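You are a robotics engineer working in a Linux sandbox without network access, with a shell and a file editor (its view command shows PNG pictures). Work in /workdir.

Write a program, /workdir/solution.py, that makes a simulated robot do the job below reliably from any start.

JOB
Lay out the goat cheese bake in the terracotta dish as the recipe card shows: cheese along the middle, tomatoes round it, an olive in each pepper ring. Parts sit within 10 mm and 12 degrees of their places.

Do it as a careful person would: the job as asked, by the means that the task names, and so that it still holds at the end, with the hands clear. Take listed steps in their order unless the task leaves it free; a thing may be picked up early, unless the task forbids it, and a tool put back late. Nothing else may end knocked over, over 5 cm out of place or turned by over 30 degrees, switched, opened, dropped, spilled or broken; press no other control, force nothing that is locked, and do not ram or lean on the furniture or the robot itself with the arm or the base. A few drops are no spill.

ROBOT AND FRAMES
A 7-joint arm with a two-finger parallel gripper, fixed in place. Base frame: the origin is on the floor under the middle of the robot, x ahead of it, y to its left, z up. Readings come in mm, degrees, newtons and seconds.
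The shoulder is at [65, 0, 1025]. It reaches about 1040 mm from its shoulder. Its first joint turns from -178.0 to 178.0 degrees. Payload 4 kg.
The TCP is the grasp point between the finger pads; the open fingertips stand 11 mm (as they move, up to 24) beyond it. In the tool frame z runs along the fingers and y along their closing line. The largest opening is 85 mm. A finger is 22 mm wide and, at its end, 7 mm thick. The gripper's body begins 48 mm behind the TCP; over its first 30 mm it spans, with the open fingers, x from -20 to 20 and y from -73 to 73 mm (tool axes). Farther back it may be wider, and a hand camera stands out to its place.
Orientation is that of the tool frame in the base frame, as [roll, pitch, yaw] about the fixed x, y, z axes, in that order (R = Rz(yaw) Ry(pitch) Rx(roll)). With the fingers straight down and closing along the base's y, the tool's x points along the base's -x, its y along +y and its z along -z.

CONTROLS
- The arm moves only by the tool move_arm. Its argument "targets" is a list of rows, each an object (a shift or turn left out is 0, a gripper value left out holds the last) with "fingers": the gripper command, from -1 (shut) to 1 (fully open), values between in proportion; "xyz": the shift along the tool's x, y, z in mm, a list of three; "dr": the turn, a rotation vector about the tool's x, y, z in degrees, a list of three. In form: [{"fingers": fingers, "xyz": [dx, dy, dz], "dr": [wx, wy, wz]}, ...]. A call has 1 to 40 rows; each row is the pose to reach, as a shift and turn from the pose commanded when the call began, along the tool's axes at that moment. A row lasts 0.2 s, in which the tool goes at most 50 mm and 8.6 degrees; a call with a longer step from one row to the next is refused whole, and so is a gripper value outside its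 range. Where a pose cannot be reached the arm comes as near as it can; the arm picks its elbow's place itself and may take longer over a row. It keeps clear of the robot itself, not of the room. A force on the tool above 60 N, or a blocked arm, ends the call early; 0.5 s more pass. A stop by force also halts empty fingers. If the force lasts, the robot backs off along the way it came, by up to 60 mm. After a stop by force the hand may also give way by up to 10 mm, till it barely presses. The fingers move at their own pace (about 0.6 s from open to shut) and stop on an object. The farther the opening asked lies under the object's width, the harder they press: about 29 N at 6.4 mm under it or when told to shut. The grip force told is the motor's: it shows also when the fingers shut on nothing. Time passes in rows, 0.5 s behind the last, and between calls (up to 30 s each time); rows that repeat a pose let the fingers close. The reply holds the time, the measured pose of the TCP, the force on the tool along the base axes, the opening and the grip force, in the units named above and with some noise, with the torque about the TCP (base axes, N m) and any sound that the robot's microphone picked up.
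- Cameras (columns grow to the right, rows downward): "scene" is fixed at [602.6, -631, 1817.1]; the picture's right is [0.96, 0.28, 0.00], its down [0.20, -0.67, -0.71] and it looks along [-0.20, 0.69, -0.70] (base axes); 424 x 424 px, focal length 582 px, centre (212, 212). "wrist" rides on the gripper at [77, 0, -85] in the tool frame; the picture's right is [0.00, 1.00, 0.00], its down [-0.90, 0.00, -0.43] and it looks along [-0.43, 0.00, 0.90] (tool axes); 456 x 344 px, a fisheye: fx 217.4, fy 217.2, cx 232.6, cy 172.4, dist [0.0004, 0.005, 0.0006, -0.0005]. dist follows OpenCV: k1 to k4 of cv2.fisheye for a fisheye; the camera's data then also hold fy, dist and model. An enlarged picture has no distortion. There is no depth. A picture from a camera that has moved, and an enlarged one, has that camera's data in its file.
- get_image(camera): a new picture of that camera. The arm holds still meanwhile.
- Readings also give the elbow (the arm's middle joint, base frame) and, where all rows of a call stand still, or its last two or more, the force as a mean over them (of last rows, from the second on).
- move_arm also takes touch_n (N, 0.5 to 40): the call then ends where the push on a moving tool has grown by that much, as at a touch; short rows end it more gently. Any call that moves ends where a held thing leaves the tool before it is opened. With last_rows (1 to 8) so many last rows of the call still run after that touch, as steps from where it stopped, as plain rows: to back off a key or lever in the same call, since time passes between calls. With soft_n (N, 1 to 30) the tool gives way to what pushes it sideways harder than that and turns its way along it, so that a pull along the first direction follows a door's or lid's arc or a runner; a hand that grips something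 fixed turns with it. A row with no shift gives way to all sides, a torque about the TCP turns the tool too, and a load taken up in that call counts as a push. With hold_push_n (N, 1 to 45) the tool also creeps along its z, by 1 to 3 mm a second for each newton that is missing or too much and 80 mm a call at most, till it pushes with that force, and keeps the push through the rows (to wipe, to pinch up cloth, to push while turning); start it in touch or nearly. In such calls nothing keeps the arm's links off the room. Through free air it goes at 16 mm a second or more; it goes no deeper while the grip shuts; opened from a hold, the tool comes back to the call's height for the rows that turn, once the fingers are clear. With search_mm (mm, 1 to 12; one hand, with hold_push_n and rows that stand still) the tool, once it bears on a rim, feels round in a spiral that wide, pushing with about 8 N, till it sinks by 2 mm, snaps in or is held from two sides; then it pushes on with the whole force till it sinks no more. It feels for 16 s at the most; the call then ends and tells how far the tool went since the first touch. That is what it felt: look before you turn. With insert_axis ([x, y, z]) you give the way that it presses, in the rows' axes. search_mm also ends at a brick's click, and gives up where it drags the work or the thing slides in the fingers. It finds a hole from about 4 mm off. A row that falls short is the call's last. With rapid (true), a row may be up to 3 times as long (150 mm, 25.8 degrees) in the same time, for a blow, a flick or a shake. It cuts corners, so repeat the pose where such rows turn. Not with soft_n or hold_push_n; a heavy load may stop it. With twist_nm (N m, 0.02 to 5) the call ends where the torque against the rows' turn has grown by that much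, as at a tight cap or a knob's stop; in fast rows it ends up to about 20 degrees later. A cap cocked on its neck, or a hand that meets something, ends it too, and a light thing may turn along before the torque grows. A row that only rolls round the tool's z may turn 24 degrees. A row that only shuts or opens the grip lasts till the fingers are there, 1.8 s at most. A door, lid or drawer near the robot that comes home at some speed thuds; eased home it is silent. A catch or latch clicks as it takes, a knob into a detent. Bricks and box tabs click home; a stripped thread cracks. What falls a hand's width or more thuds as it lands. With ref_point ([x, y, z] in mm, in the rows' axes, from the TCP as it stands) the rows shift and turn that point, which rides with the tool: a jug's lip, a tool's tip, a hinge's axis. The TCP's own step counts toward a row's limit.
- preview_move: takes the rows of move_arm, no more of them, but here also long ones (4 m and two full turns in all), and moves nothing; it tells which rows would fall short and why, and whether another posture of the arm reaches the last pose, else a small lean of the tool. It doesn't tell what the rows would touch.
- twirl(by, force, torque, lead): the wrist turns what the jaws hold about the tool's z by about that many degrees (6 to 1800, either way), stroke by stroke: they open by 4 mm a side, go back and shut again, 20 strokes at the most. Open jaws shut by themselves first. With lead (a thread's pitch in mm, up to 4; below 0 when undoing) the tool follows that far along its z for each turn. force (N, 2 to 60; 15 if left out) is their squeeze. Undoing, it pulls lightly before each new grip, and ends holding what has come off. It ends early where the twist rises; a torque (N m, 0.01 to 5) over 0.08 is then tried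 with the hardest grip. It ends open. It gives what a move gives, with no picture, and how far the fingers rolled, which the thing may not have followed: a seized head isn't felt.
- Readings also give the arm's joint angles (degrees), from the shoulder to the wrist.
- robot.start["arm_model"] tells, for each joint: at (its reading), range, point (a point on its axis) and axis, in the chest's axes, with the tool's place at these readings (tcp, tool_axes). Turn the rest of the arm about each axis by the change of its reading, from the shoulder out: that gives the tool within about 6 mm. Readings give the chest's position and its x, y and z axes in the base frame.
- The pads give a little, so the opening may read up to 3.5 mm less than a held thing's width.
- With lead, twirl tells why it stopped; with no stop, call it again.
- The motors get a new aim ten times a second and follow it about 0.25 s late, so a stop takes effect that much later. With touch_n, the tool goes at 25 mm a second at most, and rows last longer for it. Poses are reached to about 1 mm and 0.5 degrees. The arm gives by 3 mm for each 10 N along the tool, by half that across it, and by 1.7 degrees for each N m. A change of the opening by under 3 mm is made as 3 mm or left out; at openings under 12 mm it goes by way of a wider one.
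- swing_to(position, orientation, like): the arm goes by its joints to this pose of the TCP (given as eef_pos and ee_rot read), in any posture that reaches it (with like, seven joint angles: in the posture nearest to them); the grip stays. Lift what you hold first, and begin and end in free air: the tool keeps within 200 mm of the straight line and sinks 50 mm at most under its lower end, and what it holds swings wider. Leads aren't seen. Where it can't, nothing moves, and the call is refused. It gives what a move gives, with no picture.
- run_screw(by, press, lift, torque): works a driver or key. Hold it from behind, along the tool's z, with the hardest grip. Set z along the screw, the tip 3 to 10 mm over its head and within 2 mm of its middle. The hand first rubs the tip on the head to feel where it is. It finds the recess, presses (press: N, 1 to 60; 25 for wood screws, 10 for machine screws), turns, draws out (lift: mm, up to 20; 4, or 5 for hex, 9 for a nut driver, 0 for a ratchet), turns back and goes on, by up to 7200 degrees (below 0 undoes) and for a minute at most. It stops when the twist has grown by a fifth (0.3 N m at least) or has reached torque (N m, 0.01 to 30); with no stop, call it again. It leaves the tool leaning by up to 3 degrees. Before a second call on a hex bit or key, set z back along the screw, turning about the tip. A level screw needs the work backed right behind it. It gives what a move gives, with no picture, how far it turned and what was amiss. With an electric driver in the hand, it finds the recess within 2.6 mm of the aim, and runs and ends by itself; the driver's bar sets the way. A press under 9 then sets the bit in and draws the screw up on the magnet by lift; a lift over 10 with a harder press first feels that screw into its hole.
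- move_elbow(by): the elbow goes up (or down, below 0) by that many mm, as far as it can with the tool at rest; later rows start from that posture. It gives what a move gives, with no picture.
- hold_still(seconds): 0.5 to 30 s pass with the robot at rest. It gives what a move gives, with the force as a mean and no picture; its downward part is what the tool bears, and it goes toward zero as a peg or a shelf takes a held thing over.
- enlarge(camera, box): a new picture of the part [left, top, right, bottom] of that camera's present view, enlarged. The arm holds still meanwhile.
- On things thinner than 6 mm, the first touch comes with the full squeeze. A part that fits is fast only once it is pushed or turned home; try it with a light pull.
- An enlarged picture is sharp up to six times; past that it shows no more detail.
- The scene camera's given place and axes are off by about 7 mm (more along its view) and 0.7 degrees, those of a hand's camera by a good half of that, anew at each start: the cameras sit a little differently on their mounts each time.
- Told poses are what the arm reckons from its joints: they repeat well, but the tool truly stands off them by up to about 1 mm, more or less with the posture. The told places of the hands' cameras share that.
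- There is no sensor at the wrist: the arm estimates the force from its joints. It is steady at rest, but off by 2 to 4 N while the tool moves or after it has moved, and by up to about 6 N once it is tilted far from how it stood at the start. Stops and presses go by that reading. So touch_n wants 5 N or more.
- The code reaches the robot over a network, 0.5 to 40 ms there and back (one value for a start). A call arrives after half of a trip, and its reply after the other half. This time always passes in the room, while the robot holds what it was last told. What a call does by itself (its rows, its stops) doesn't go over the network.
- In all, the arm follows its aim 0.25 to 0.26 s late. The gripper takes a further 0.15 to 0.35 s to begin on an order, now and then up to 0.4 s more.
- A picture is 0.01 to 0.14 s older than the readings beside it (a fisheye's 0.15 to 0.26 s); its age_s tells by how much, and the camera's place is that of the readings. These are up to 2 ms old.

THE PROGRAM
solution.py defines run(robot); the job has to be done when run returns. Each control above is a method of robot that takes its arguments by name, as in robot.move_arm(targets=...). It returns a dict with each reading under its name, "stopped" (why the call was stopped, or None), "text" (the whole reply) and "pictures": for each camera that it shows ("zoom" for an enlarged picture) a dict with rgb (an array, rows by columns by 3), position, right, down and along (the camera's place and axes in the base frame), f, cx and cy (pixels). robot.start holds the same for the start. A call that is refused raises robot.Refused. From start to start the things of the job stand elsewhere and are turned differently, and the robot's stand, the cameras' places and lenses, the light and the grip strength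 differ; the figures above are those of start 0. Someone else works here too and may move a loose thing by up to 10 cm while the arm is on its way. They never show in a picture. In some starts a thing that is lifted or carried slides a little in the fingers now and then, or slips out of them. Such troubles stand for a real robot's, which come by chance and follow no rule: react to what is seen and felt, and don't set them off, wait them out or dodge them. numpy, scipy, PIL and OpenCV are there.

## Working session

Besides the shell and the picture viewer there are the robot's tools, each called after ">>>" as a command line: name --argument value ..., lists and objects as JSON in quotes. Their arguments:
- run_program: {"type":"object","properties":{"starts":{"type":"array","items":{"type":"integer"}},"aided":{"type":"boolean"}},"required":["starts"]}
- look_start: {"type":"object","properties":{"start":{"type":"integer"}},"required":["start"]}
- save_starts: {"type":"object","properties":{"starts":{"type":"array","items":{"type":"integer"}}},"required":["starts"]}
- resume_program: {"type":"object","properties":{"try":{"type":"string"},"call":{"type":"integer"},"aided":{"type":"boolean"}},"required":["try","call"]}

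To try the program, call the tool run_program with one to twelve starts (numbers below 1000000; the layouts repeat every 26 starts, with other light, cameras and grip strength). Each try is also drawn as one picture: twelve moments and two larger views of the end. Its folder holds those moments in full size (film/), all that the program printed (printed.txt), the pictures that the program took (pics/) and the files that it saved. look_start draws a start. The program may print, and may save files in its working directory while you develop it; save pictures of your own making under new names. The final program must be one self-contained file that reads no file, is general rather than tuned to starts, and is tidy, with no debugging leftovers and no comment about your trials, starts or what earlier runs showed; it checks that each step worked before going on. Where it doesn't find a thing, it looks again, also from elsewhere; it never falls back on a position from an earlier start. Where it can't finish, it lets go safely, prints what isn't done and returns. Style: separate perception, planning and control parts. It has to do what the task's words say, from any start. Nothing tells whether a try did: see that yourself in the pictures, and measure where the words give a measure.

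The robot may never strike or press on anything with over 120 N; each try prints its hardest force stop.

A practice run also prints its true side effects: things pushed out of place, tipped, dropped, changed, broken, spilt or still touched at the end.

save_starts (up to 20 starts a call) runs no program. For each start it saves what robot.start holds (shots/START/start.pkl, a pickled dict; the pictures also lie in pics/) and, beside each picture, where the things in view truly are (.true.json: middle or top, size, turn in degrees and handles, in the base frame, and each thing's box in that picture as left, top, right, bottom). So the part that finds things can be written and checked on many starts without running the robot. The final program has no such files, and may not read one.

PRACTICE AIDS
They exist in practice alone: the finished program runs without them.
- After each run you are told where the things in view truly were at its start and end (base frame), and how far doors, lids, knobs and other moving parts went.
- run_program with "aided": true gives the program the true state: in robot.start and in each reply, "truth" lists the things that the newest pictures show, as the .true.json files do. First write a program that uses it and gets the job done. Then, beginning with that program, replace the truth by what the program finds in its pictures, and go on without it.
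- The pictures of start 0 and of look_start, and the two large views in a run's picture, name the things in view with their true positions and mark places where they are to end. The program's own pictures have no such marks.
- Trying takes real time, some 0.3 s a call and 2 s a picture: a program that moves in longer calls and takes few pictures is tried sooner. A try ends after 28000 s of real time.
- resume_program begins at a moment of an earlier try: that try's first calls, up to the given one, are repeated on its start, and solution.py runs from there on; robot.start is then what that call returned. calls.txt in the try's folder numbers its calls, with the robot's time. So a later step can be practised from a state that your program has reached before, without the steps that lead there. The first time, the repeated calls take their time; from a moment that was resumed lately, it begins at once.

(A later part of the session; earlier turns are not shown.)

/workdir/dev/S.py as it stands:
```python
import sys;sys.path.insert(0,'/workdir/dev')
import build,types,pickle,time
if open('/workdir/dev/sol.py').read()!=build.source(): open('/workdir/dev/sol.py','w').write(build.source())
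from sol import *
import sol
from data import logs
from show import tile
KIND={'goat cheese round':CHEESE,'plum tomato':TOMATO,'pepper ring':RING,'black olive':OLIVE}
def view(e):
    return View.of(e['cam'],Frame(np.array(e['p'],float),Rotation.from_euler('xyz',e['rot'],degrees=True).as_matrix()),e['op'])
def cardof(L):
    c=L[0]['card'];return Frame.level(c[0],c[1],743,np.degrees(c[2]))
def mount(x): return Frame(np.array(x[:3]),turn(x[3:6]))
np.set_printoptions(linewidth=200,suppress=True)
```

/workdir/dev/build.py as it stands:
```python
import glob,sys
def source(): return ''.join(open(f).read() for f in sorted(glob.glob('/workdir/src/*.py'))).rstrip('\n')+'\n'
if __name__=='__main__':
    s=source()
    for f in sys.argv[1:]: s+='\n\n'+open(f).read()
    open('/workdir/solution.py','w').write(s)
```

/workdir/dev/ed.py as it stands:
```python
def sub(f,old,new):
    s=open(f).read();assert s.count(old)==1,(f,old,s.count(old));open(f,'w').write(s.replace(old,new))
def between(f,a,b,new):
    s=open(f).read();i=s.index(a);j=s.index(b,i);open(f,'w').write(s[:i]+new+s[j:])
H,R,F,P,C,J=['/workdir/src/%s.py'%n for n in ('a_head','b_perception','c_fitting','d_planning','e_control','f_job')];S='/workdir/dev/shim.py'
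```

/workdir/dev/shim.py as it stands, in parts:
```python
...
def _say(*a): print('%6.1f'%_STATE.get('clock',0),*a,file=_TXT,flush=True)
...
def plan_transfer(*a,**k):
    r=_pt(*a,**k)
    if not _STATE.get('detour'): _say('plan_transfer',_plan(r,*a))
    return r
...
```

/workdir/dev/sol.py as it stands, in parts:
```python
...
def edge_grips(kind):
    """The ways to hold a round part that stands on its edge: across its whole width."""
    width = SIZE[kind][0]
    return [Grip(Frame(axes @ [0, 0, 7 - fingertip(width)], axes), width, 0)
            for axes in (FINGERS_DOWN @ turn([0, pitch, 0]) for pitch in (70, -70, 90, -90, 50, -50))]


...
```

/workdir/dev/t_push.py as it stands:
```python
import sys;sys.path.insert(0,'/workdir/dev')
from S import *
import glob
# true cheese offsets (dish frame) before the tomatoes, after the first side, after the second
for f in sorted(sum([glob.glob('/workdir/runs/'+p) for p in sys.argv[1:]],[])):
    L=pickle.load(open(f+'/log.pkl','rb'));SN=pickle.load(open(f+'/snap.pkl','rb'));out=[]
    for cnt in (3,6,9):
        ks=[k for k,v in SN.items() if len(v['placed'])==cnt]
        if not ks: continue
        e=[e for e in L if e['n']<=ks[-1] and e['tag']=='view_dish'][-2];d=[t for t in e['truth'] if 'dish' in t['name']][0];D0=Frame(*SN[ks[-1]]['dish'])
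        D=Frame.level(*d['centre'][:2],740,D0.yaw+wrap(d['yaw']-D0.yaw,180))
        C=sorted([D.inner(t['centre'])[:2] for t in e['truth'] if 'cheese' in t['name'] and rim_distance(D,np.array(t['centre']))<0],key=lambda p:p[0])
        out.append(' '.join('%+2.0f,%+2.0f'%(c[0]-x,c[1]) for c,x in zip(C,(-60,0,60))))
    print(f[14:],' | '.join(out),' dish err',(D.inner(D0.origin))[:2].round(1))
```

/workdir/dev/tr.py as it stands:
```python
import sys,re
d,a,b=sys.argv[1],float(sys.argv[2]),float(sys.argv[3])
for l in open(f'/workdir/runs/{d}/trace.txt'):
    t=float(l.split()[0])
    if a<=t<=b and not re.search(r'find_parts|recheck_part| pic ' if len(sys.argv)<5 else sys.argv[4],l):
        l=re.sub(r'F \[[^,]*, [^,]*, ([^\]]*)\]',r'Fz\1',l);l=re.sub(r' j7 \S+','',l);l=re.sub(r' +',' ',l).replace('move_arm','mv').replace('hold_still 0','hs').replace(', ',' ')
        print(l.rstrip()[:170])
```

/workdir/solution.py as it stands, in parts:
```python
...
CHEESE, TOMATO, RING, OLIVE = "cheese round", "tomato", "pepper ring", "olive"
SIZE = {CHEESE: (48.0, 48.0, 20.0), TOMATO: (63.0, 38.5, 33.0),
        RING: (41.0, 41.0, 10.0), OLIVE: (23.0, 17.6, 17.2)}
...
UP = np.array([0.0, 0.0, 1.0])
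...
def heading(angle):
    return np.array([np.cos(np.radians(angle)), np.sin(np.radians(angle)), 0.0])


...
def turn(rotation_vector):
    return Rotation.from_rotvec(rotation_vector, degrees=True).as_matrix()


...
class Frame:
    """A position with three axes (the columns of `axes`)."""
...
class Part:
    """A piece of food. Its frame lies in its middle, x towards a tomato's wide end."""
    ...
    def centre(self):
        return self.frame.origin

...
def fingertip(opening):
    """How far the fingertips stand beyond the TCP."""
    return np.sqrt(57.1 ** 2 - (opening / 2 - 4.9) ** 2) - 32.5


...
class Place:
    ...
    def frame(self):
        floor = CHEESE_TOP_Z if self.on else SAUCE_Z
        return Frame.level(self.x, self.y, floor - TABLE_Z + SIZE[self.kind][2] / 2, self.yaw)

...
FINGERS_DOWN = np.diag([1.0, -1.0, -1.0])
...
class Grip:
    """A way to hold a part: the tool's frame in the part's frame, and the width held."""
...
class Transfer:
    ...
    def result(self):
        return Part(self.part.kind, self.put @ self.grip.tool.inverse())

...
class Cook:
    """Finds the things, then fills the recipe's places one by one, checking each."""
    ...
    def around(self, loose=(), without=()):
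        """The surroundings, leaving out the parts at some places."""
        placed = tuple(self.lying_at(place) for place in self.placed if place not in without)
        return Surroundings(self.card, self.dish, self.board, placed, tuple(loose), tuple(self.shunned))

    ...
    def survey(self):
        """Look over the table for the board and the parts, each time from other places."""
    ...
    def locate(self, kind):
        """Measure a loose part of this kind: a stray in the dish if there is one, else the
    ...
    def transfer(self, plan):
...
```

```bash
cd /workdir/dev; python3 - <<'E'
from ed import *
sub(P,"[0, 0, 7 - fingertip(width)]","[0, 0, 10 - fingertip(width)]")
E
cat fault1.py | head -40; cat > fault2.py <<'E'
# stand cheeses and a ring on their edges before the job begins
_prep=Cook.prepare
def _prepare2(c):
    global grips
    _prep(c);old=grips;rng=np.random.default_rng(int(c.dish.origin[0]));done=[]
    for kind in (CHEESE,CHEESE,CHEESE,RING):
        try:
            part,nb=c.locate(kind);w,_,h=SIZE[kind]
            ways=[Grip(Frame(a@[0,0,(h/2-2-11*abs(a[2,0]))/abs(a[2,2])-fingertip(w)],a),w,0) for a in (FINGERS_DOWN@turn([0,p,0]) for p in (52,-52,56,-56))]
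            grips=lambda k,s:ways
            goals=[]
            for side in range(0,360,30):
                ax=turn(86*heading(side));goals.append((Frame(part.underside-UP*Part(kind,Frame(0*UP,ax)).foot,ax),rng.uniform(0,3)))
            plan=plan_transfer(part,goals,c.around(nb));grips=old
            if plan.cost<np.inf:
                c.transfer(plan);_say('STOOD',kind,plan.result.centre.round(),plan.result.frame.axes[:,2].round(2))
        except Trouble as t: _say('fault failed',t);grips=old
    for _ in range(3): c.survey()
Cook.prepare=_prepare2
E
cd ..; python3 dev/build.py dev/shim.py dev/fault2.py; python3 -c "import ast;ast.parse(open('solution.py').read())"
```

```text
# the first two olives go in turned; the third is dropped into a gap
_goals=Cook.goals;_N=[0]
_GAPS={0:(-30,17),1:(28,-24),2:(108,5),3:(-33,-48),4:(-102,18),5:(38,40)}
def _g(s,place):
    G=_goals(s,place)
    if place.kind!=OLIVE or s.tries[place]>1: return G
    if place.x==-60: return [(g@Frame.level(0,0,0,25),c) for g,c in G]
    if place.x==60:
        k=int(abs(s.card.yaw)*10)%6;_say('GAP',_GAPS[k]);return [(s.dish@Frame.level(*_GAPS[k],z,20),z/10) for z in (40,46,52)]
    return G
Cook.goals=_g
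_note=Cook.note
def _n(s,place,part):
    if place.kind==OLIVE and place.x==60 and s.tries[place]==1 and part.score==0 and not _N[0]: _N[0]=1;part=Part(OLIVE,s.dish@place.frame)
    _note(s,place,part)
Cook.note=_n
```

>>> run_program --starts '[44,3,8,13]' --aided true

```text
start 44: the program ran to its end; ended at 173 s after 93 calls; force stops 0; side effects: none; picture: runs/046_start44/film.png
truly, at the start (base frame, mm): terracotta dish middle [355.0, 357.0, 762.0], turned -44.0 degrees; plum tomato middle [19.0, 515.0, 760.0], turned 46.0 degrees; plum tomato middle [80.0, 449.0, 760.0], turned 52.0 degrees; plum tomato middle [81.0, 573.0, 760.0], turned 49.0 degrees; plum tomato middle [142.0, 506.0, 760.0], turned 36.0 degrees; plum tomato middle [144.0, 630.0, 760.0], turned 38.0 degrees; plum tomato middle [205.0, 564.0, 760.0], turned 52.0 degrees; goat cheese round middle [276.0, 197.0, 750.0], turned 134.0 degrees; pepper ring middle [741.0, 93.0, 754.0], turned -153.0 degrees; black olive middle [579.0, 339.0, 748.0], turned -24.0 degrees; goat cheese round middle [701.0, -8.0, 750.0], turned 57.0 degrees; pepper ring middle [653.0, -107.0, 745.0], turned 160.0 degrees; black olive middle [621.0, 129.0, 760.0], turned 21.0 degrees; goat cheese round middle [570.0, 264.0, 762.0], turned -45.0 degrees; pepper ring middle [519.0, -78.0, 745.0], turned 179.0 degrees; black olive middle [656.0, 284.0, 748.0], turned -69.0 degrees
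truly, at the end (base frame, mm): terracotta dish middle [355.0, 357.0, 762.0], turned -44.0 degrees; plum tomato middle [19.0, 515.0, 760.0], turned 46.0 degrees; plum tomato middle [80.0, 449.0, 760.0], turned 52.0 degrees; plum tomato middle [81.0, 573.0, 760.0], turned 49.0 degrees; plum tomato middle [142.0, 506.0, 760.0], turned 36.0 degrees; plum tomato middle [144.0, 630.0, 760.0], turned 38.0 degrees; plum tomato middle [205.0, 564.0, 760.0], turned 52.0 degrees; goat cheese round middle [277.0, 193.0, 764.0], turned 61.0 degrees; pepper ring middle [741.0, 93.0, 754.0], turned -153.0 degrees; black olive middle [579.0, 339.0, 748.0], turned -24.0 degrees; goat cheese round middle [703.0, 0.0, 750.0], turned 58.0 degrees; pepper ring middle [653.0, -107.0, 745.0], turned 160.0 degrees; black olive middle [621.0, 129.0, 760.0], turned 21.0 degrees; goat cheese round middle [574.0, 267.0, 775.0], turned -24.0 degrees; pepper ring middle [519.0, -78.0, 745.0], turned 179.0 degrees; black olive middle [656.0, 284.0, 748.0], turned -69.0 degrees
Stopped: row 11 steps farther than a row can; nothing moved.
Not done: cheese round at (-60, 0) in the dish; cheese round at (0, 0) in the dish; cheese round at (60, 0) in the dish; tomato at (-74, 51) in the dish; tomato at (74, 51) in the dish; tomato at (0, 61) in the dish; tomato at (-74, -51) in the dish; tomato at (74, -51) in the dish; tomato at (0, -61) in the dish; pepper ring at (-60, 0) in the dish; pepper ring at (0, 0) in the dish; pepper ring at (60, 0) in the dish; olive at (-60, 0) in the dish; olive at (0, 0) in the dish; olive at (60, 0) in the dish

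start 3: the program ran to its end; ended at 1132 s after 669 calls; force stops 0; side effects: none; picture: runs/046_start3/film.png
truly, at the start (base frame, mm): terracotta dish middle [370.0, 382.0, 762.0], turned -44.0 degrees; plum tomato middle [68.0, 653.0, 760.0], turned 34.0 degrees; plum tomato middle [114.0, 575.0, 760.0], turned 40.0 degrees; plum tomato middle [141.0, 696.0, 760.0], turned 37.0 degrees; plum tomato middle [187.0, 618.0, 760.0], turned 24.0 degrees; plum tomato middle [215.0, 739.0, 760.0], turned 26.0 degrees; plum tomato middle [260.0, 662.0, 760.0], turned 40.0 degrees; goat cheese round middle [300.0, 170.0, 750.0], turned 109.0 degrees; pepper ring middle [584.0, 292.0, 752.0], turned 131.0 degrees; black olive middle [646.0, 261.0, 748.0], turned 37.0 degrees; goat cheese round middle [615.0, -45.0, 757.0], turned -70.0 degrees; pepper ring middle [554.0, 184.0, 757.0], turned 96.0 degrees; black olive middle [431.0, 85.0, 760.0], turned 136.0 degrees; goat cheese round middle [776.0, 148.0, 750.0], turned 149.0 degrees; pepper ring middle [713.0, 226.0, 745.0], turned -80.0 degrees; black olive middle [745.0, 53.0, 748.0], turned -55.0 degrees
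truly, at the end (base frame, mm): terracotta dish middle [370.0, 382.0, 762.0], turned -44.0 degrees; plum tomato middle [351.0, 469.0, 768.0], turned -28.0 degrees; plum tomato middle [458.0, 367.0, 768.0], turned -62.0 degrees; plum tomato middle [281.0, 396.0, 768.0], turned -61.0 degrees; plum tomato middle [413.0, 426.0, 768.0], turned -45.0 degrees; plum tomato middle [388.0, 293.0, 768.0], turned -29.0 degrees; plum tomato middle [326.0, 335.0, 768.0], turned -44.0 degrees; goat cheese round middle [370.0, 380.0, 761.0], turned -154.0 degrees; pepper ring middle [413.0, 339.0, 776.0], turned 100.0 degrees; black olive middle [370.0, 381.0, 780.0], turned 135.0 degrees; goat cheese round middle [410.0, 338.0, 761.0], turned -52.0 degrees; pepper ring middle [371.0, 382.0, 776.0], turned 127.0 degrees; black olive middle [412.0, 341.0, 780.0], turned 140.0 degrees; goat cheese round middle [327.0, 421.0, 761.0], turned -57.0 degrees; pepper ring middle [327.0, 423.0, 776.0], turned -34.0 degrees; black olive middle [328.0, 422.0, 780.0], turned 135.0 degrees
Trying again: no cheese round lies where one was seen.
The bake is laid out.

start 8: the program ran to its end; ended at 186 s after 101 calls; force stops 0; side effects: none; picture: runs/046_start8/film.png
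truly, at the start (base frame, mm): terracotta dish middle [360.0, 432.0, 762.0], turned -56.0 degrees; plum tomato middle [-19.0, 614.0, 760.0], turned 40.0 degrees; plum tomato middle [35.0, 543.0, 760.0], turned 47.0 degrees; plum tomato middle [48.0, 666.0, 760.0], turned 44.0 degrees; plum tomato middle [103.0, 594.0, 760.0], turned 31.0 degrees; plum tomato middle [116.0, 717.0, 760.0], turned 33.0 degrees; plum tomato middle [170.0, 646.0, 760.0], turned 46.0 degrees; goat cheese round middle [178.0, 280.0, 750.0], turned -154.0 degrees; pepper ring middle [314.0, 178.0, 745.0], turned -59.0 degrees; black olive middle [591.0, 318.0, 748.0], turned 25.0 degrees; goat cheese round middle [500.0, -62.0, 750.0], turned 121.0 degrees; pepper ring middle [491.0, 182.0, 757.0], turned 90.0 degrees; black olive middle [552.0, 39.0, 760.0], turned 61.0 degrees; goat cheese round middle [646.0, 278.0, 750.0], turned 104.0 degrees; pepper ring middle [392.0, 47.0, 745.0], turned 126.0 degrees; black olive middle [508.0, 109.0, 760.0], turned -69.0 degrees
truly, at the end (base frame, mm): terracotta dish middle [360.0, 432.0, 762.0], turned -56.0 degrees; plum tomato middle [-19.0, 614.0, 760.0], turned 40.0 degrees; plum tomato middle [35.0, 543.0, 760.0], turned 47.0 degrees; plum tomato middle [48.0, 666.0, 760.0], turned 44.0 degrees; plum tomato middle [103.0, 594.0, 760.0], turned 31.0 degrees; plum tomato middle [116.0, 717.0, 760.0], turned 33.0 degrees; plum tomato middle [170.0, 646.0, 760.0], turned 46.0 degrees; goat cheese round middle [182.0, 281.0, 750.0], turned -158.0 degrees; pepper ring middle [314.0, 178.0, 745.0], turned -59.0 degrees; black olive middle [591.0, 318.0, 748.0], turned 25.0 degrees; goat cheese round middle [501.0, -65.0, 763.0], turned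 29.0 degrees; pepper ring middle [491.0, 182.0, 757.0], turned 90.0 degrees; black olive middle [552.0, 39.0, 760.0], turned 61.0 degrees; goat cheese round middle [652.0, 282.0, 763.0], turned 61.0 degrees; pepper ring middle [392.0, 47.0, 745.0], turned 126.0 degrees; black olive middle [508.0, 109.0, 760.0], turned -69.0 degrees
Stopped: row 8 steps farther than a row can; nothing moved.
Not done: cheese round at (-60, 0) in the dish; cheese round at (0, 0) in the dish; cheese round at (60, 0) in the dish; tomato at (-74, 51) in the dish; tomato at (74, 51) in the dish; tomato at (0, 61) in the dish; tomato at (-74, -51) in the dish; tomato at (74, -51) in the dish; tomato at (0, -61) in the dish; pepper ring at (-60, 0) in the dish; pepper ring at (0, 0) in the dish; pepper ring at (60, 0) in the dish; olive at (-60, 0) in the dish; olive at (0, 0) in the dish; olive at (60, 0) in the dish

start 13: the program ran to its end; ended at 1043 s after 636 calls; force stops 0; side effects: none; picture: runs/046_start13/film.png
truly, at the start (base frame, mm): terracotta dish middle [349.0, 433.0, 762.0], turned -51.0 degrees; plum tomato middle [25.0, 652.0, 760.0], turned 42.0 degrees; plum tomato middle [81.0, 582.0, 760.0], turned 48.0 degrees; plum tomato middle [91.0, 705.0, 760.0], turned 45.0 degrees; plum tomato middle [147.0, 635.0, 760.0], turned 32.0 degrees; plum tomato middle [157.0, 759.0, 760.0], turned 34.0 degrees; plum tomato middle [214.0, 689.0, 760.0], turned 48.0 degrees; goat cheese round middle [586.0, 35.0, 762.0], turned 162.0 degrees; pepper ring middle [673.0, -16.0, 745.0], turned -12.0 degrees; black olive middle [495.0, -12.0, 760.0], turned -138.0 degrees; goat cheese round middle [281.0, 181.0, 750.0], turned 108.0 degrees; pepper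 ring middle [500.0, 201.0, 757.0], turned 174.0 degrees; black olive middle [637.0, 289.0, 748.0], turned -168.0 degrees; goat cheese round middle [715.0, 84.0, 762.0], turned -1.0 degrees; pepper ring middle [556.0, 116.0, 757.0], turned -42.0 degrees; black olive middle [460.0, 42.0, 760.0], turned -13.0 degrees
truly, at the end (base frame, mm): terracotta dish middle [349.0, 432.0, 762.0], turned -51.0 degrees; plum tomato middle [433.0, 408.0, 768.0], turned -68.0 degrees; plum tomato middle [262.0, 459.0, 768.0], turned -69.0 degrees; plum tomato middle [396.0, 475.0, 768.0], turned -50.0 degrees; plum tomato middle [340.0, 522.0, 768.0], turned -34.0 degrees; plum tomato middle [356.0, 344.0, 768.0], turned -35.0 degrees; plum tomato middle [298.0, 395.0, 768.0], turned -51.0 degrees; goat cheese round middle [309.0, 480.0, 761.0], turned -147.0 degrees; pepper ring middle [310.0, 479.0, 776.0], turned 39.0 degrees; black olive middle [348.0, 435.0, 780.0], turned -51.0 degrees; goat cheese round middle [385.0, 387.0, 761.0], turned 134.0 degrees; pepper ring middle [347.0, 433.0, 776.0], turned -148.0 degrees; black olive middle [386.0, 388.0, 780.0], turned -49.0 degrees; goat cheese round middle [347.0, 433.0, 761.0], turned 85.0 degrees; pepper ring middle [386.0, 387.0, 776.0], turned -2.0 degrees; black olive middle [307.0, 479.0, 780.0], turned 127.0 degrees
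Trying again: stopped on the way: stopped in row 19: the arm was blocked (arm near the robot's body); the commanded pose is now the measured one.
Trying again: the fingers did not get hold of the cheese round.
The bake is laid out.
```

```bash
cd /workdir; for s in 44 8; do tail -12 runs/046_start$s/trace.txt | cut -c1-190; echo; done; grep -E "STOOD|fault|TROUBLE|RESULT (ch|pe)|measure_part (ch|pe)|plan_transfer w 4[18]" runs/046_start3/trace.txt | cut -c1-170 | head -50
```

```text
 163.2   #84 move_elbow 0  [460.3, -111.7, 828.4] F [0.9, -0.4, 0.3] op 56.8/57.0 g 0.0 j7 -87,59,-51,16  
 164.5   #85 move_arm 4  [459.6, -112.1, 798.0] F [1.0, -1.9, -0.3] op 56.8/57.0 g 0.1 j7 -82,60,-43,23  
 164.5   #86 pic 25 pick
 164.5 recheck_part pepper [520.2 -78.9 745.1] yaw 0 tilt 0 sc 0.93 | err [ 1.2 -0.9  0.1] dyaw 0 truetilt 0
 167.7   #87 move_arm 13 T [497.5, -90.5, 764.7] F [-0.4, -1.1, -1.7] op 56.8/57.0 g 0.0 j7 -69,62,-34,30  
 169.2   #88 move_arm 3  [497.4, -90.5, 764.7] F [-0.2, -0.9, -1.0] op 36.8/36.4 g 0.0 j7 -69,63,-34,30  
 170.2   #89 hold_still 0  [497.4, -90.5, 764.7] F [-0.2, -0.8, -0.9] op 36.8/36.4 g 0.2 j7 -69,63,-34,30  
 170.2 fault failed the fingers did not get hold of the pepper ring
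 171.8   #90 move_arm 5  [498.1, -91.1, 853.2] F [-0.1, -0.6, -0.5] op 36.8/36.4 g 0.0 j7 -79,53,-52,15  
 173.1   #92 move_arm 4  [497.6, -91.2, 903.3] F [0.5, -0.7, -0.4] op 85.2/85.0 g 0.1 j7 -88,54,-70,10  
 173.1 END worst 520.7 90.0 : c209/90r90 c182/90r90 c172/90r90 t178/80 t326/68 t252/84 t183/84 t331/64 t258/80 p521/0 p466/0 p409/27r27 o276/20 o227/20 o185/20
 173.1 cpu 19.571526184

 176.5   #92 move_arm 3  [373.5, -20.1, 827.9] F [0.5, -1.5, -0.1] op 57.1/57.0 g 0.0 j7 -49,44,-4,166  
 177.6   #93 move_arm 3  [372.4, -19.6, 798.5] F [1.8, -2.3, -0.5] op 57.1/57.0 g 0.2 j7 -51,49,-8,167  
 177.6   #94 pic 25 pick
 177.6 recheck_part pepper [391.9  46.3 744.8] yaw 0 tilt 0 sc 0.76 | err [-0.1 -0.7 -0.2] dyaw 0 truetilt 0
 180.8   #95 move_arm 13 T [385.4, 21.4, 764.4] F [0.6, -1.9, 1.4] op 57.1/57.0 g 0.1 j7 -61,60,-30,157  
 182.6   #96 move_arm 3  [385.4, 21.6, 764.6] F [-1.0, -3.2, 0.9] op 36.4/36.4 g 0.1 j7 -61,60,-30,157  
 183.6   #97 hold_still 0  [385.4, 21.6, 764.6] F [-1.0, -3.3, 0.9] op 36.4/36.4 g 0.1 j7 -61,60,-30,157  
 183.6 fault failed the fingers did not get hold of the pepper ring
 185.1   #98 move_arm 5  [385.1, 22.1, 852.6] F [0.2, -2.1, -1.8] op 36.4/36.4 g 0.2 j7 -63,46,-34,145  
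 186.4   #100 move_arm 4  [385.0, 21.8, 902.8] F [0.2, -1.8, -2.1] op 85.2/85.0 g 0.0 j7 -65,37,-35,140  
 186.4 END worst 368.6 85.5 : c248/0 c234/0 c235/0 t228/86 t369/62 t300/78 t210/62 t358/86 t285/78 p306/0 p260/0 p221/0 o313/81 o260/81 o210/81
 186.4 cpu 18.528313412

  57.1 measure_part cheese [775.8 146.7 750. ] yaw 0 tilt 0 sc 0.85 | err [-0.2 -1.3  0. ] dyaw 0 truetilt 0
  57.1 plan_transfer w 48.0 open 64.0 cost 0.0/6.5 pick tilt 52 tw 28 put tilt 34 tw -119 room 12.4 7.5 nb 4
  92.7 STOOD cheese round [776. 147. 765.] [-0.5  -0.86  0.07]
 104.0 measure_part cheese [300.3 168.4 750. ] yaw 0 tilt 0 sc 0.91 | err [ 0.3 -1.6  0. ] dyaw 0 truetilt 0
 104.0 plan_transfer w 48.0 open 64.0 cost 0.0/5.6 pick tilt 52 tw -118 put tilt 34 tw -22 room 16.7 28.8 nb 1
 133.6 STOOD cheese round [300. 168. 765.] [ 1.   -0.    0.07]
 139.6 measure_part cheese [615.8 -46.2 752.3] yaw 0 tilt 11 sc 0.83 | err [ 0.8 -1.2 -4.7] dyaw 0 truetilt 19
 139.6 plan_transfer w 48.0 open 56.0 cost 0.0/17.8 pick tilt 43 tw -62 put tilt 34 tw -42 room 0.2 22.5 nb 0
 173.4 STOOD cheese round [616. -46. 763.] [ 0.5  -0.86  0.07]
 184.5 measure_part pepper [712.8 225.  745. ] yaw -0 tilt 0 sc 0.92 | err [-0.2 -1.   0. ] dyaw 0 truetilt 0
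 184.5 plan_transfer w 41.0 open 57.0 cost 0.0/5.5 pick tilt 52 tw 41 put tilt 37 tw -56 room 15.2 15.8 nb 2
 195.9 fault failed the fingers did not get hold of the pepper ring
 318.2 measure_part cheese [774.6 146.6 766.7] yaw -30 tilt 89 sc 0.76 | err [ 1.6 -1.4  3.7] dyaw 0 truetilt 87
 318.2 plan_transfer w 48.0 open 64.0 cost 0.0/3.2 pick tilt 15 tw 43 put tilt 45 tw -17 room 14.8 16.0 nb 3
 352.6 RESULT cheese round at (-60, 0) in the dish None
 359.1 measure_part cheese [765.6 148.1 750. ] yaw 0 tilt 0 sc 0.87 | err [-0.4 -0.9  0. ] dyaw 0 truetilt 180
 359.1 plan_transfer w 48.0 open 64.0 cost 1.0/1.8 pick tilt 8 tw 3 put tilt 8 tw 3 room 9.0 21.4 nb 3
 390.4 measure_part cheese [328.7 422.7 761.3] yaw 0 tilt 0 sc 0.61 | err [ 0.7 -1.3  0.3] dyaw 0 truetilt 180
 390.4 RESULT cheese round at (-60, 0) in the dish [1.5 0. ]
 429.6 measure_part cheese [300.1 170.9 770.2] yaw -180 tilt 88 sc 0.64 | err [ 0.1 -2.1  7.2] dyaw 0 truetilt 87
 429.6 plan_transfer w 48.0 open 64.0 cost 0.0/2.5 pick tilt 2 tw -34 put tilt 45 tw -17 room 40.7 6.6 nb 1
 464.6 RESULT cheese round at (0, 0) in the dish None
 471.2 measure_part cheese [767.4 145.1 750. ] yaw -0 tilt 0 sc 0.83 | err [ 0.4 -0.9  0. ] dyaw 0 truetilt 0
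 471.2 plan_transfer w 48.0 open 64.0 cost 1.0/2.0 pick tilt 8 tw 3 put tilt 8 tw 44 room 10.9 6.5 nb 3
 502.2 measure_part cheese [370.9 379.7 761.3] yaw -0 tilt 0 sc 0.75 | err [ 0.9 -0.3  0.3] dyaw 0 truetilt 0
 502.2 RESULT cheese round at (0, 0) in the dish [1.2 0. ]
 536.9 TROUBLE no cheese round lies where one was seen
 579.6 measure_part cheese [612.5 -50.  763.2] yaw 32 tilt 85 sc 0.86 | err [ 0.5 -2.   0.2] dyaw 0 truetilt 87
 579.6 plan_transfer w 48.0 open 64.0 cost 0.0/2.2 pick tilt 15 tw -44 put tilt 25 tw -14 room 14.7 6.3 nb 0
 616.7 RESULT cheese round at (60, 0) in the dish None
 622.3 measure_part cheese [762.7 146.6 750. ] yaw -0 tilt 0 sc 0.89 | err [-0.3 -0.4  0. ] dyaw 0 truetilt 0
 622.3 plan_transfer w 48.0 open 64.0 cost 0.0/1.3 pick tilt 0 tw 18 put tilt 0 tw -58 room 14.8 14.1 nb 3
 654.1 measure_part cheese [413.5 339.6 761.3] yaw -0 tilt 0 sc 0.62 | err [ 0.5 -0.4  0.3] dyaw 0 truetilt 0
 654.1 RESULT cheese round at (60, 0) in the dish [0.3 0. ]
 904.9 measure_part pepper [712.8 225.6 745. ] yaw 0 tilt 0 sc 0.93 | err [-0.2 -0.4  0. ] dyaw 0 truetilt 0
 904.9 plan_transfer w 41.0 open 57.0 cost 0.0/0.0 pick tilt 0 tw -4 put tilt 0 tw 3 room 16.6 9.2 nb 2
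 933.6 measure_part pepper [327.5 422.4 776.3] yaw 0 tilt 0 sc 0.81 | err [ 0.5 -0.6  0.3] dyaw 0 truetilt 0
 933.6 RESULT pepper ring at (-60, 0) in the dish [0.4 0. ]
 938.9 measure_part pepper [554.4 183.  757. ] yaw 0 tilt 0 sc 0.87 | err [ 0.4 -1.   0. ] dyaw 0 truetilt 0
 938.9 plan_transfer w 41.0 open 57.0 cost 0.0/0.0 pick tilt 0 tw -5 put tilt 0 tw -5 room 19.7 5.7 nb 2
 965.9 measure_part pepper [371.4 380.9 776.3] yaw 0 tilt 0 sc 0.75 | err [ 0.4 -1.1  0.3] dyaw 0 truetilt 0
 965.9 RESULT pepper ring at (0, 0) in the dish [1. 0.]
 970.7 measure_part pepper [583.8 290.7 751.5] yaw -0 tilt 21 sc 0.87 | err [-0.2 -1.3 -0.5] dyaw 0 truetilt 21
 970.7 plan_transfer w 41.0 open 57.0 cost 0.0/1.3 pick tilt 21 tw 37 put tilt 0 tw 2 room 10.8 5.3 nb 1
 999.8 measure_part pepper [413.7 338.9 776.3] yaw 0 tilt 0 sc 0.74 | err [ 0.7 -0.1  0.3] dyaw 0 truetilt 0
 999.8 RESULT pepper ring at (60, 0) in the dish [0.4 0. ]
```

```bash
cd /workdir; grep -E "STOOD|fault|TROUBLE|RESULT (ch|pe)|measure_part (ch|pe)|plan_transfer w 4[18]" runs/046_start13/trace.txt | cut -c1-170 | head -50; grep -h "END worst" runs/046*/trace.txt; python3 dev/t_push.py '046_start3' '046_start13'; python3 dev/t_push4.py '046_start3' '046_start13'
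```

```text
  58.1 measure_part cheese [280.6 181.6 750. ] yaw 0 tilt 0 sc 0.91 | err [-0.4  0.6  0. ] dyaw 0 truetilt 0
  58.1 plan_transfer w 48.0 open 64.0 cost 0.0/5.9 pick tilt 56 tw 121 put tilt 30 tw -25 room 15.9 42.6 nb 0
  89.6 STOOD cheese round [281. 182. 765.] [ 1.   -0.    0.07]
  96.1 measure_part cheese [714.3  84.6 762. ] yaw 0 tilt 0 sc 0.86 | err [-0.7  0.6  0. ] dyaw 0 truetilt 0
  96.1 plan_transfer w 48.0 open 64.0 cost 0.0/5.2 pick tilt 56 tw -13 put tilt 33 tw -47 room 15.9 47.4 nb 1
 123.6 STOOD cheese round [714.  85. 777.] [ 0.5  -0.86  0.07]
 133.0 measure_part cheese [585.3  35.8 762. ] yaw 0 tilt 0 sc 0.78 | err [-0.7  0.8  0. ] dyaw 0 truetilt 0
 133.0 plan_transfer w 48.0 open 64.0 cost 0.0/5.4 pick tilt 52 tw -60 put tilt 34 tw -48 room 16.7 61.6 nb 3
 155.7 fault failed stopped on the way: stopped in row 19: the held thing left the tool; the commanded pose is now the measured one
 164.3 measure_part pepper [672.5 -15.4 745. ] yaw 0 tilt 0 sc 0.90 | err [-0.5  0.6  0. ] dyaw 0 truetilt 0
 164.3 plan_transfer w 41.0 open 57.0 cost 0.0/6.2 pick tilt 52 tw -68 put tilt 34 tw -71 room 13.8 42.1 nb 1
 181.1 fault failed the fingers did not get hold of the pepper ring
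 271.9 measure_part cheese [571.3  56.9 762. ] yaw -0 tilt 0 sc 0.78 | err [-0.7 -0.1  0. ] dyaw 0 truetilt 0
 271.9 plan_transfer w 48.0 open 64.0 cost 0.0/0.0 pick tilt 0 tw -21 put tilt 0 tw 6 room 6.0 21.5 nb 3
 302.8 measure_part cheese [308.5 479.8 761.3] yaw -0 tilt 0 sc 0.59 | err [-0.5 -0.2  0.3] dyaw 0 truetilt 0
 302.8 RESULT cheese round at (-60, 0) in the dish [1. 0.]
 307.6 TROUBLE stopped on the way: stopped in row 19: the arm was blocked (arm near the robot's body); the commanded pose is now the measured one
 352.1 measure_part cheese [713.9  82.  773.8] yaw 30 tilt 90 sc 0.66 | err [-1.1 -1.  -1.2] dyaw 0 truetilt 93
 352.1 plan_transfer w 48.0 open 64.0 cost 0.0/2.6 pick tilt 0 tw -67 put tilt 45 tw -11 room 45.2 28.7 nb 1
 387.5 RESULT cheese round at (0, 0) in the dish None
 394.3 measure_part cheese [697.9  82.6 762. ] yaw -0 tilt 0 sc 0.82 | err [-0.1  0.6  0. ] dyaw 0 truetilt 0
 394.3 plan_transfer w 48.0 open 64.0 cost 0.0/0.1 pick tilt 0 tw -7 put tilt 0 tw 28 room 32.2 7.1 nb 1
 408.6 TROUBLE the fingers did not get hold of the cheese round
 423.6 measure_part cheese [651.1 109.3 762. ] yaw 0 tilt 0 sc 0.85 | err [-0.9  1.3  0. ] dyaw 0 truetilt 0
 423.6 plan_transfer w 48.0 open 64.0 cost 0.0/0.1 pick tilt 0 tw 4 put tilt 0 tw 28 room 34.2 7.0 nb 2
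 454.9 measure_part cheese [346.3 434.2 761.3] yaw -0 tilt 0 sc 0.66 | err [-0.7  0.2  0.3] dyaw 0 truetilt 0
 454.9 RESULT cheese round at (0, 0) in the dish [1.8 0. ]
 491.9 measure_part cheese [284.1 177.2 766.7] yaw 0 tilt 89 sc 0.66 | err [0.1 0.2 3.7] dyaw 0 truetilt 93
 491.9 plan_transfer w 48.0 open 64.0 cost 0.0/2.3 pick tilt 39 tw -22 put tilt 5 tw -7 room 17.6 53.9 nb 0
 527.0 RESULT cheese round at (60, 0) in the dish None
 532.3 measure_part cheese [568.8  59.9 762. ] yaw 0 tilt 0 sc 0.77 | err [-0.2  0.9  0. ] dyaw 0 truetilt 0
 532.3 plan_transfer w 48.0 open 64.0 cost 0.0/0.2 pick tilt 0 tw -37 put tilt 0 tw 34 room 11.2 7.1 nb 3
 562.8 measure_part cheese [383.8 387.7 761.3] yaw -0 tilt 0 sc 0.61 | err [-1.2  0.7  0.3] dyaw 0 truetilt 0
 562.8 RESULT cheese round at (60, 0) in the dish [1.8 0. ]
 818.9 measure_part pepper [674.3 -15.1 745. ] yaw -0 tilt 0 sc 0.90 | err [-0.7  0.9  0. ] dyaw 0 truetilt 0
 818.9 plan_transfer w 41.0 open 57.0 cost 0.0/0.0 pick tilt 0 tw 1 put tilt 0 tw -9 room 8.3 9.2 nb 2
 849.7 measure_part pepper [308.4 479.6 776.3] yaw 0 tilt 0 sc 0.66 | err [-1.6  0.6  0.3] dyaw 0 truetilt 0
 849.7 RESULT pepper ring at (-60, 0) in the dish [0.8 0. ]
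 855.1 measure_part pepper [499.5 201.9 757. ] yaw -0 tilt 0 sc 0.87 | err [-0.5  0.9  0. ] dyaw 0 truetilt 0
 855.1 plan_transfer w 41.0 open 57.0 cost 0.0/0.0 pick tilt 0 tw 5 put tilt 0 tw 13 room 19.7 6.8 nb 1
 882.6 measure_part pepper [345.6 434.  776.3] yaw -0 tilt 0 sc 0.70 | err [-1.4  1.   0.3] dyaw 0 truetilt 0
 882.6 RESULT pepper ring at (0, 0) in the dish [1.9 0. ]
 888.5 measure_part pepper [554.9 116.9 757. ] yaw 0 tilt 0 sc 0.81 | err [-1.1  0.9  0. ] dyaw 0 truetilt 0
 888.5 plan_transfer w 41.0 open 57.0 cost 0.0/0.0 pick tilt 0 tw 2 put tilt 0 tw 4 room 19.7 6.3 nb 2
 916.0 measure_part pepper [385.1 388.  776.3] yaw -0 tilt 0 sc 0.76 | err [-0.9  1.   0.3] dyaw 0 truetilt 0
 916.0 RESULT pepper ring at (60, 0) in the dish [1.8 0. ]
1042.8 END worst 4.6 2.0 : c3/0 c2/0 c2/0 t2/0 t3/0 t5/1 t2/2 t2/0 t4/0 p1/0 p2/0 p2/0 o4/2 o3/0 o3/2
1132.1 END worst 3.9 180.0 : c3/180r180 c2/0 c4/0 t2/1 t1/2 t1/1 t1/0 t1/2 t4/0 p1/0 p1/0 p1/0 o2/1 o1/1 o1/4
 173.1 END worst 520.7 90.0 : c209/90r90 c182/90r90 c172/90r90 t178/80 t326/68 t252/84 t183/84 t331/64 t258/80 p521/0 p466/0 p409/27r27 o276/20 o227/20 o185/20
 186.4 END worst 368.6 85.5 : c248/0 c234/0 c235/0 t228/86 t369/62 t300/78 t210/62 t358/86 t285/78 p306/0 p260/0 p221/0 o313/81 o260/81 o210/81
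046_start13 -2,-2 -2,-1 -2,-1 | -1,-1 -2,-1 -2,-1 | -2,-1 -2,-1 -2,-0  dish err [-1.8 -1.4]
046_start3 +1,+1 +1,-1 +0,-0 | +1,-1 +1,-0 -1,-2 | +2,-2 +1,-1 -1,-4  dish err [ 1.1 -0.6]
start13 cheese  2.1 wall  0.5 push -0.6 depth 13 roll  10 drift  0.6 dz  0.0 F -0.9  1.4  HELD
start13 cheese  0.2 wall  1.2 push  0.0 depth 15 roll  10 drift  0.0 dz  0.0 F -0.9 -0.9  HELD
start13 cheese  4.4 wall -1.0 push -0.9 depth 15 roll  10 drift  0.3 dz -0.2 F  2.8  4.2  HELD
start13 cheese  2.7 wall  1.9 push  0.0 depth 12 roll  10 drift -0.1 dz  0.0 F -0.6 -0.6 stopp
_start3 cheese  1.3 wall  0.1 push  2.2 depth 13 roll  10 drift  0.8 dz  0.1 F  0.8  3.7  HELD
_start3 cheese  0.8 wall -0.5 push  2.2 depth 15 roll  10 drift  0.5 dz -1.4 F  0.6  3.1  HELD
_start3 cheese  2.7 wall -0.0 push -0.5 depth 13 roll  10 drift  1.0 dz  0.8 F -0.9  1.7  HELD
_start3 cheese  2.6 wall  0.8 push -1.3 depth 12 roll  10 drift  1.3 dz  0.1 F  2.1  1.3  HELD
```

```bash
cd /workdir; python3 dev/tr.py 046_start13 300 312 'recheck' | cut -c1-200; grep -E " #(14[0-9]|15[0-9]|16[0-9]|17[0-9]) " runs/046_start13/trace.txt | awk '$1>295 && $1<312' | cut -c1-200; tail -4 runs/046_start44/calls.txt | cut -c1-600
```

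```text
 301.0 #145 mv 7 [308.4 375.5 947.8] Fz1.2 op 85.3/85.0 g 0.2
 301.0 #146 pic 44 view_dish
 301.0 measure_dish [347.5 432.8] -50.6 | err [-1.5 -0.2] 0.4 sup 0.84
 301.0 #147 pic 45 view_dish
 302.8 #148 mv 6 [393.7 322.0 947.4] Fz0.2 op 85.3/85.0 g 0.1
 302.8 #149 pic 46 view_dish
 302.8 measure_part cheese [308.5 479.8 761.3] yaw -0 tilt 0 sc 0.59 | err [-0.5 -0.2 0.3] dyaw 0 truetilt 0
 302.8 find_parts cheese round (306,480)0.92
 302.8 find_parts tomato
 302.8 find_parts pepper ring
 302.8 find_parts olive
 302.8 RESULT cheese round at (-60 0) in the dish [1. 0.]
 302.8 ==== FILL cheese round at (0 0) in the dish after call 149
 307.6 #150 mv 20 [-88.5 469.1 1077.2] Fz0.7 op 85.3/85.0 g 0.0 stopped in row 19: the arm was blocked (arm near the robot's
 307.6 TROUBLE stopped on the way: stopped in row 19: the arm was blocked (arm near the robot's body); the commanded pose is now the measured one
 311.3 #151 mv 16 [310.0 374.9 946.8] Fz0.8 op 85.3/85.0 g 0.0
 311.3 #152 pic 47 view_dish
 311.3 measure_dish [347.1 432.7] -50.6 | err [-1.9 -0.3] 0.4 sup 0.80
 311.3 #153 pic 48 view_dish
 295.2   #141 move_arm 3  [308.9, 479.1, 778.5] F [0.9, 0.4, 1.9] op 51.6/52.0 g 0.0 j7 57,48,-8,0  
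 296.2   #142 hold_still 0  [309.0, 479.1, 778.5] F [0.9, 0.3, 1.9] op 51.6/52.0 g 0.1 j7 57,48,-8,0  
 297.8   #143 move_arm 5  [308.8, 479.0, 818.0] F [0.2, -0.5, 0.3] op 51.6/52.0 g 0.1 j7 57,45,-9,0  
 299.1   #144 move_arm 4  [308.5, 479.5, 853.2] F [0.7, 0.7, 1.5] op 51.6/52.0 g 0.1 j7 56,42,-10,1  
 301.0   #145 move_arm 7  [308.4, 375.5, 947.8] F [0.2, 0.6, 1.2] op 85.3/85.0 g 0.2 j7 50,21,-8,-3  
 301.0   #146 pic 44 view_dish
 301.0   #147 pic 45 view_dish
 302.8   #148 move_arm 6  [393.7, 322.0, 947.4] F [0.2, 1.0, 0.2] op 85.3/85.0 g 0.1 j7 37,23,-7,12  
 302.8   #149 pic 46 view_dish
 307.6   #150 move_arm 20  [-88.5, 469.1, 1077.2] F [0.0, 0.7, 0.7] op 85.3/85.0 g 0.0 j7 82,15,-33,-9 stopped in row 19: the arm was blocked (arm near the robot's 
 311.3   #151 move_arm 16  [310.0, 374.9, 946.8] F [-1.2, -0.6, 0.8] op 85.3/85.0 g 0.0 j7 47,21,-12,-4  
 311.3   #152 pic 47 view_dish
 311.3   #153 pic 48 view_dish
89 170.2 s hold_still
90 171.8 s move_arm
91 173.1 s move_arm
92 173.1 s get_image
```

```bash
cd /workdir; for s in 3 13; do echo == $s; grep -E "STOOD|find_parts cheese|FILL ch" runs/046_start$s/trace.txt | awk '$1<660' | grep -vE "round $" | cut -c1-150 | head -48; done
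```

```text
== 3
  39.0 find_parts cheese round (774,146)0.89 (302,170)0.86 (618,-47)0.72 (430,96)0.44
  55.3 find_parts cheese round (776,146)0.88
  57.1 find_parts cheese round (775,148)0.88
  92.7 STOOD cheese round [776. 147. 765.] [-0.5  -0.86  0.07]
 102.2 find_parts cheese round (300,168)0.87
 104.0 find_parts cheese round (300,170)0.87
 133.6 STOOD cheese round [300. 168. 765.] [ 1.   -0.    0.07]
 137.8 find_parts cheese round (616,-47)0.79
 139.6 find_parts cheese round (617,-48)0.79
 173.4 STOOD cheese round [616. -46. 763.] [ 0.5  -0.86  0.07]
 184.5 find_parts cheese round (766,158)0.44
 214.5 find_parts cheese round (778,150)0.64 (612,-47)0.47 (298,170)0.45
 238.2 find_parts cheese round (432,98)0.49 (300,168)0.48 (774,150)0.44
 265.4 find_parts cheese round (774,144)0.58 (430,96)0.48 (302,170)0.43
 265.4 ==== FILL cheese round at (-60, 0) in the dish after call 127
 293.1 find_parts cheese round (778,148)0.63 (612,-47)0.49 (300,170)0.44
 313.1 find_parts cheese round (778,152)0.53
 316.4 find_parts cheese round (774,152)0.51
 318.2 find_parts cheese round (774,152)0.51
 352.6 ==== FILL cheese round at (-60, 0) in the dish after call 168
 357.3 find_parts cheese round (766,150)0.88
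 359.1 find_parts cheese round (767,150)0.87
 390.4 find_parts cheese round (326,422)0.91
 390.4 ==== FILL cheese round at (0, 0) in the dish after call 195
 402.1 find_parts cheese round (328,422)0.89 (432,98)0.48
 421.9 find_parts cheese round (328,422)0.91
 425.2 find_parts cheese round (298,172)0.51
 427.8 find_parts cheese round (298,172)0.56
 429.6 find_parts cheese round (300,172)0.57
 464.6 find_parts cheese round (328,422)0.91
 464.6 ==== FILL cheese round at (0, 0) in the dish after call 234
 469.4 find_parts cheese round (767,146)0.88
 471.2 find_parts cheese round (767,147)0.88
 502.2 find_parts cheese round (326,422)0.91 (370,380)0.90
 502.2 ==== FILL cheese round at (60, 0) in the dish after call 260
 514.4 find_parts cheese round (326,424)0.91 (370,382)0.91 (428,96)0.45
 533.5 find_parts cheese round (326,422)0.91 (370,380)0.90
 541.6 find_parts cheese round (326,424)0.91 (370,380)0.91
 541.6 ==== FILL cheese round at (60, 0) in the dish after call 280
 554.8 find_parts cheese round (372,382)0.91 (328,424)0.91 (612,-47)0.48
 571.5 find_parts cheese round (326,422)0.91 (370,380)0.90
 575.6 find_parts cheese round (614,-47)0.45
 577.8 find_parts cheese round (610,-47)0.47
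 579.6 find_parts cheese round (610,-47)0.46
 616.7 find_parts cheese round (326,422)0.91 (370,380)0.90
 616.7 ==== FILL cheese round at (60, 0) in the dish after call 320
 620.5 find_parts cheese round (763,147)0.86
 622.3 find_parts cheese round (764,148)0.86
== 13
  39.2 find_parts cheese round (280,182)0.92 (716,86)0.86 (584,34)0.67
  56.3 find_parts cheese round (280,182)0.88
  58.1 find_parts cheese round (280,183)0.88
  89.6 STOOD cheese round [281. 182. 765.] [ 1.   -0.    0.07]
  94.3 find_parts cheese round (714,84)0.83 (580,32)0.44
  96.1 find_parts cheese round (714,84)0.83
 123.6 STOOD cheese round [714.  85. 777.] [ 0.5  -0.86  0.07]
 129.1 find_parts cheese round (584,36)0.71 (708,90)0.46
 131.2 find_parts cheese round (586,36)0.74
 133.0 find_parts cheese round (585,35)0.76
 164.3 find_parts cheese round (572,60)0.55
 202.0 find_parts cheese round (572,58)0.67 (284,176)0.50
 227.1 find_parts cheese round (568,54)0.61 (714,80)0.44
 254.8 find_parts cheese round (570,56)0.70 (710,90)0.53 (282,174)0.48
 254.8 ==== FILL cheese round at (-60, 0) in the dish after call 123
 270.1 find_parts cheese round (572,58)0.77
 271.9 find_parts cheese round (571,58)0.76
 302.8 find_parts cheese round (306,480)0.92
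 302.8 ==== FILL cheese round at (0, 0) in the dish after call 149
 313.1 find_parts cheese round (306,480)0.92
 313.1 ==== FILL cheese round at (0, 0) in the dish after call 155
 324.6 find_parts cheese round (306,480)0.91 (708,94)0.47 (272,172)0.44
 344.1 find_parts cheese round (306,480)0.91
 348.2 find_parts cheese round (708,92)0.56
 350.4 find_parts cheese round (710,88)0.63
 352.1 find_parts cheese round (709,87)0.63
 387.5 find_parts cheese round (306,480)0.91
 387.5 ==== FILL cheese round at (0, 0) in the dish after call 194
 391.3 find_parts cheese round (697,83)0.76
 392.5 find_parts cheese round (697,83)0.78
 394.3 find_parts cheese round (697,82)0.79
 416.1 find_parts cheese round (306,480)0.91
 416.1 ==== FILL cheese round at (0, 0) in the dish after call 217
 420.4 find_parts cheese round (647,110)0.70
 421.7 find_parts cheese round (655,112)0.46
 423.6 find_parts cheese round (655,113)0.46
 454.9 find_parts cheese round (346,434)0.92 (306,482)0.91
 454.9 ==== FILL cheese round at (60, 0) in the dish after call 244
 467.2 find_parts cheese round (344,434)0.91 (306,482)0.90 (282,174)0.43
 484.6 find_parts cheese round (346,434)0.92 (306,480)0.91
 487.9 find_parts cheese round (286,174)0.44
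 490.1 find_parts cheese round (288,176)0.57
 491.9 find_parts cheese round (288,175)0.57
 527.0 find_parts cheese round (346,434)0.92 (306,480)0.91
 527.0 ==== FILL cheese round at (60, 0) in the dish after call 284
 530.5 find_parts cheese round (569,60)0.79
 532.3 find_parts cheese round (568,59)0.80
 562.8 find_parts cheese round (306,480)0.92 (344,434)0.91 (384,386)0.91
```

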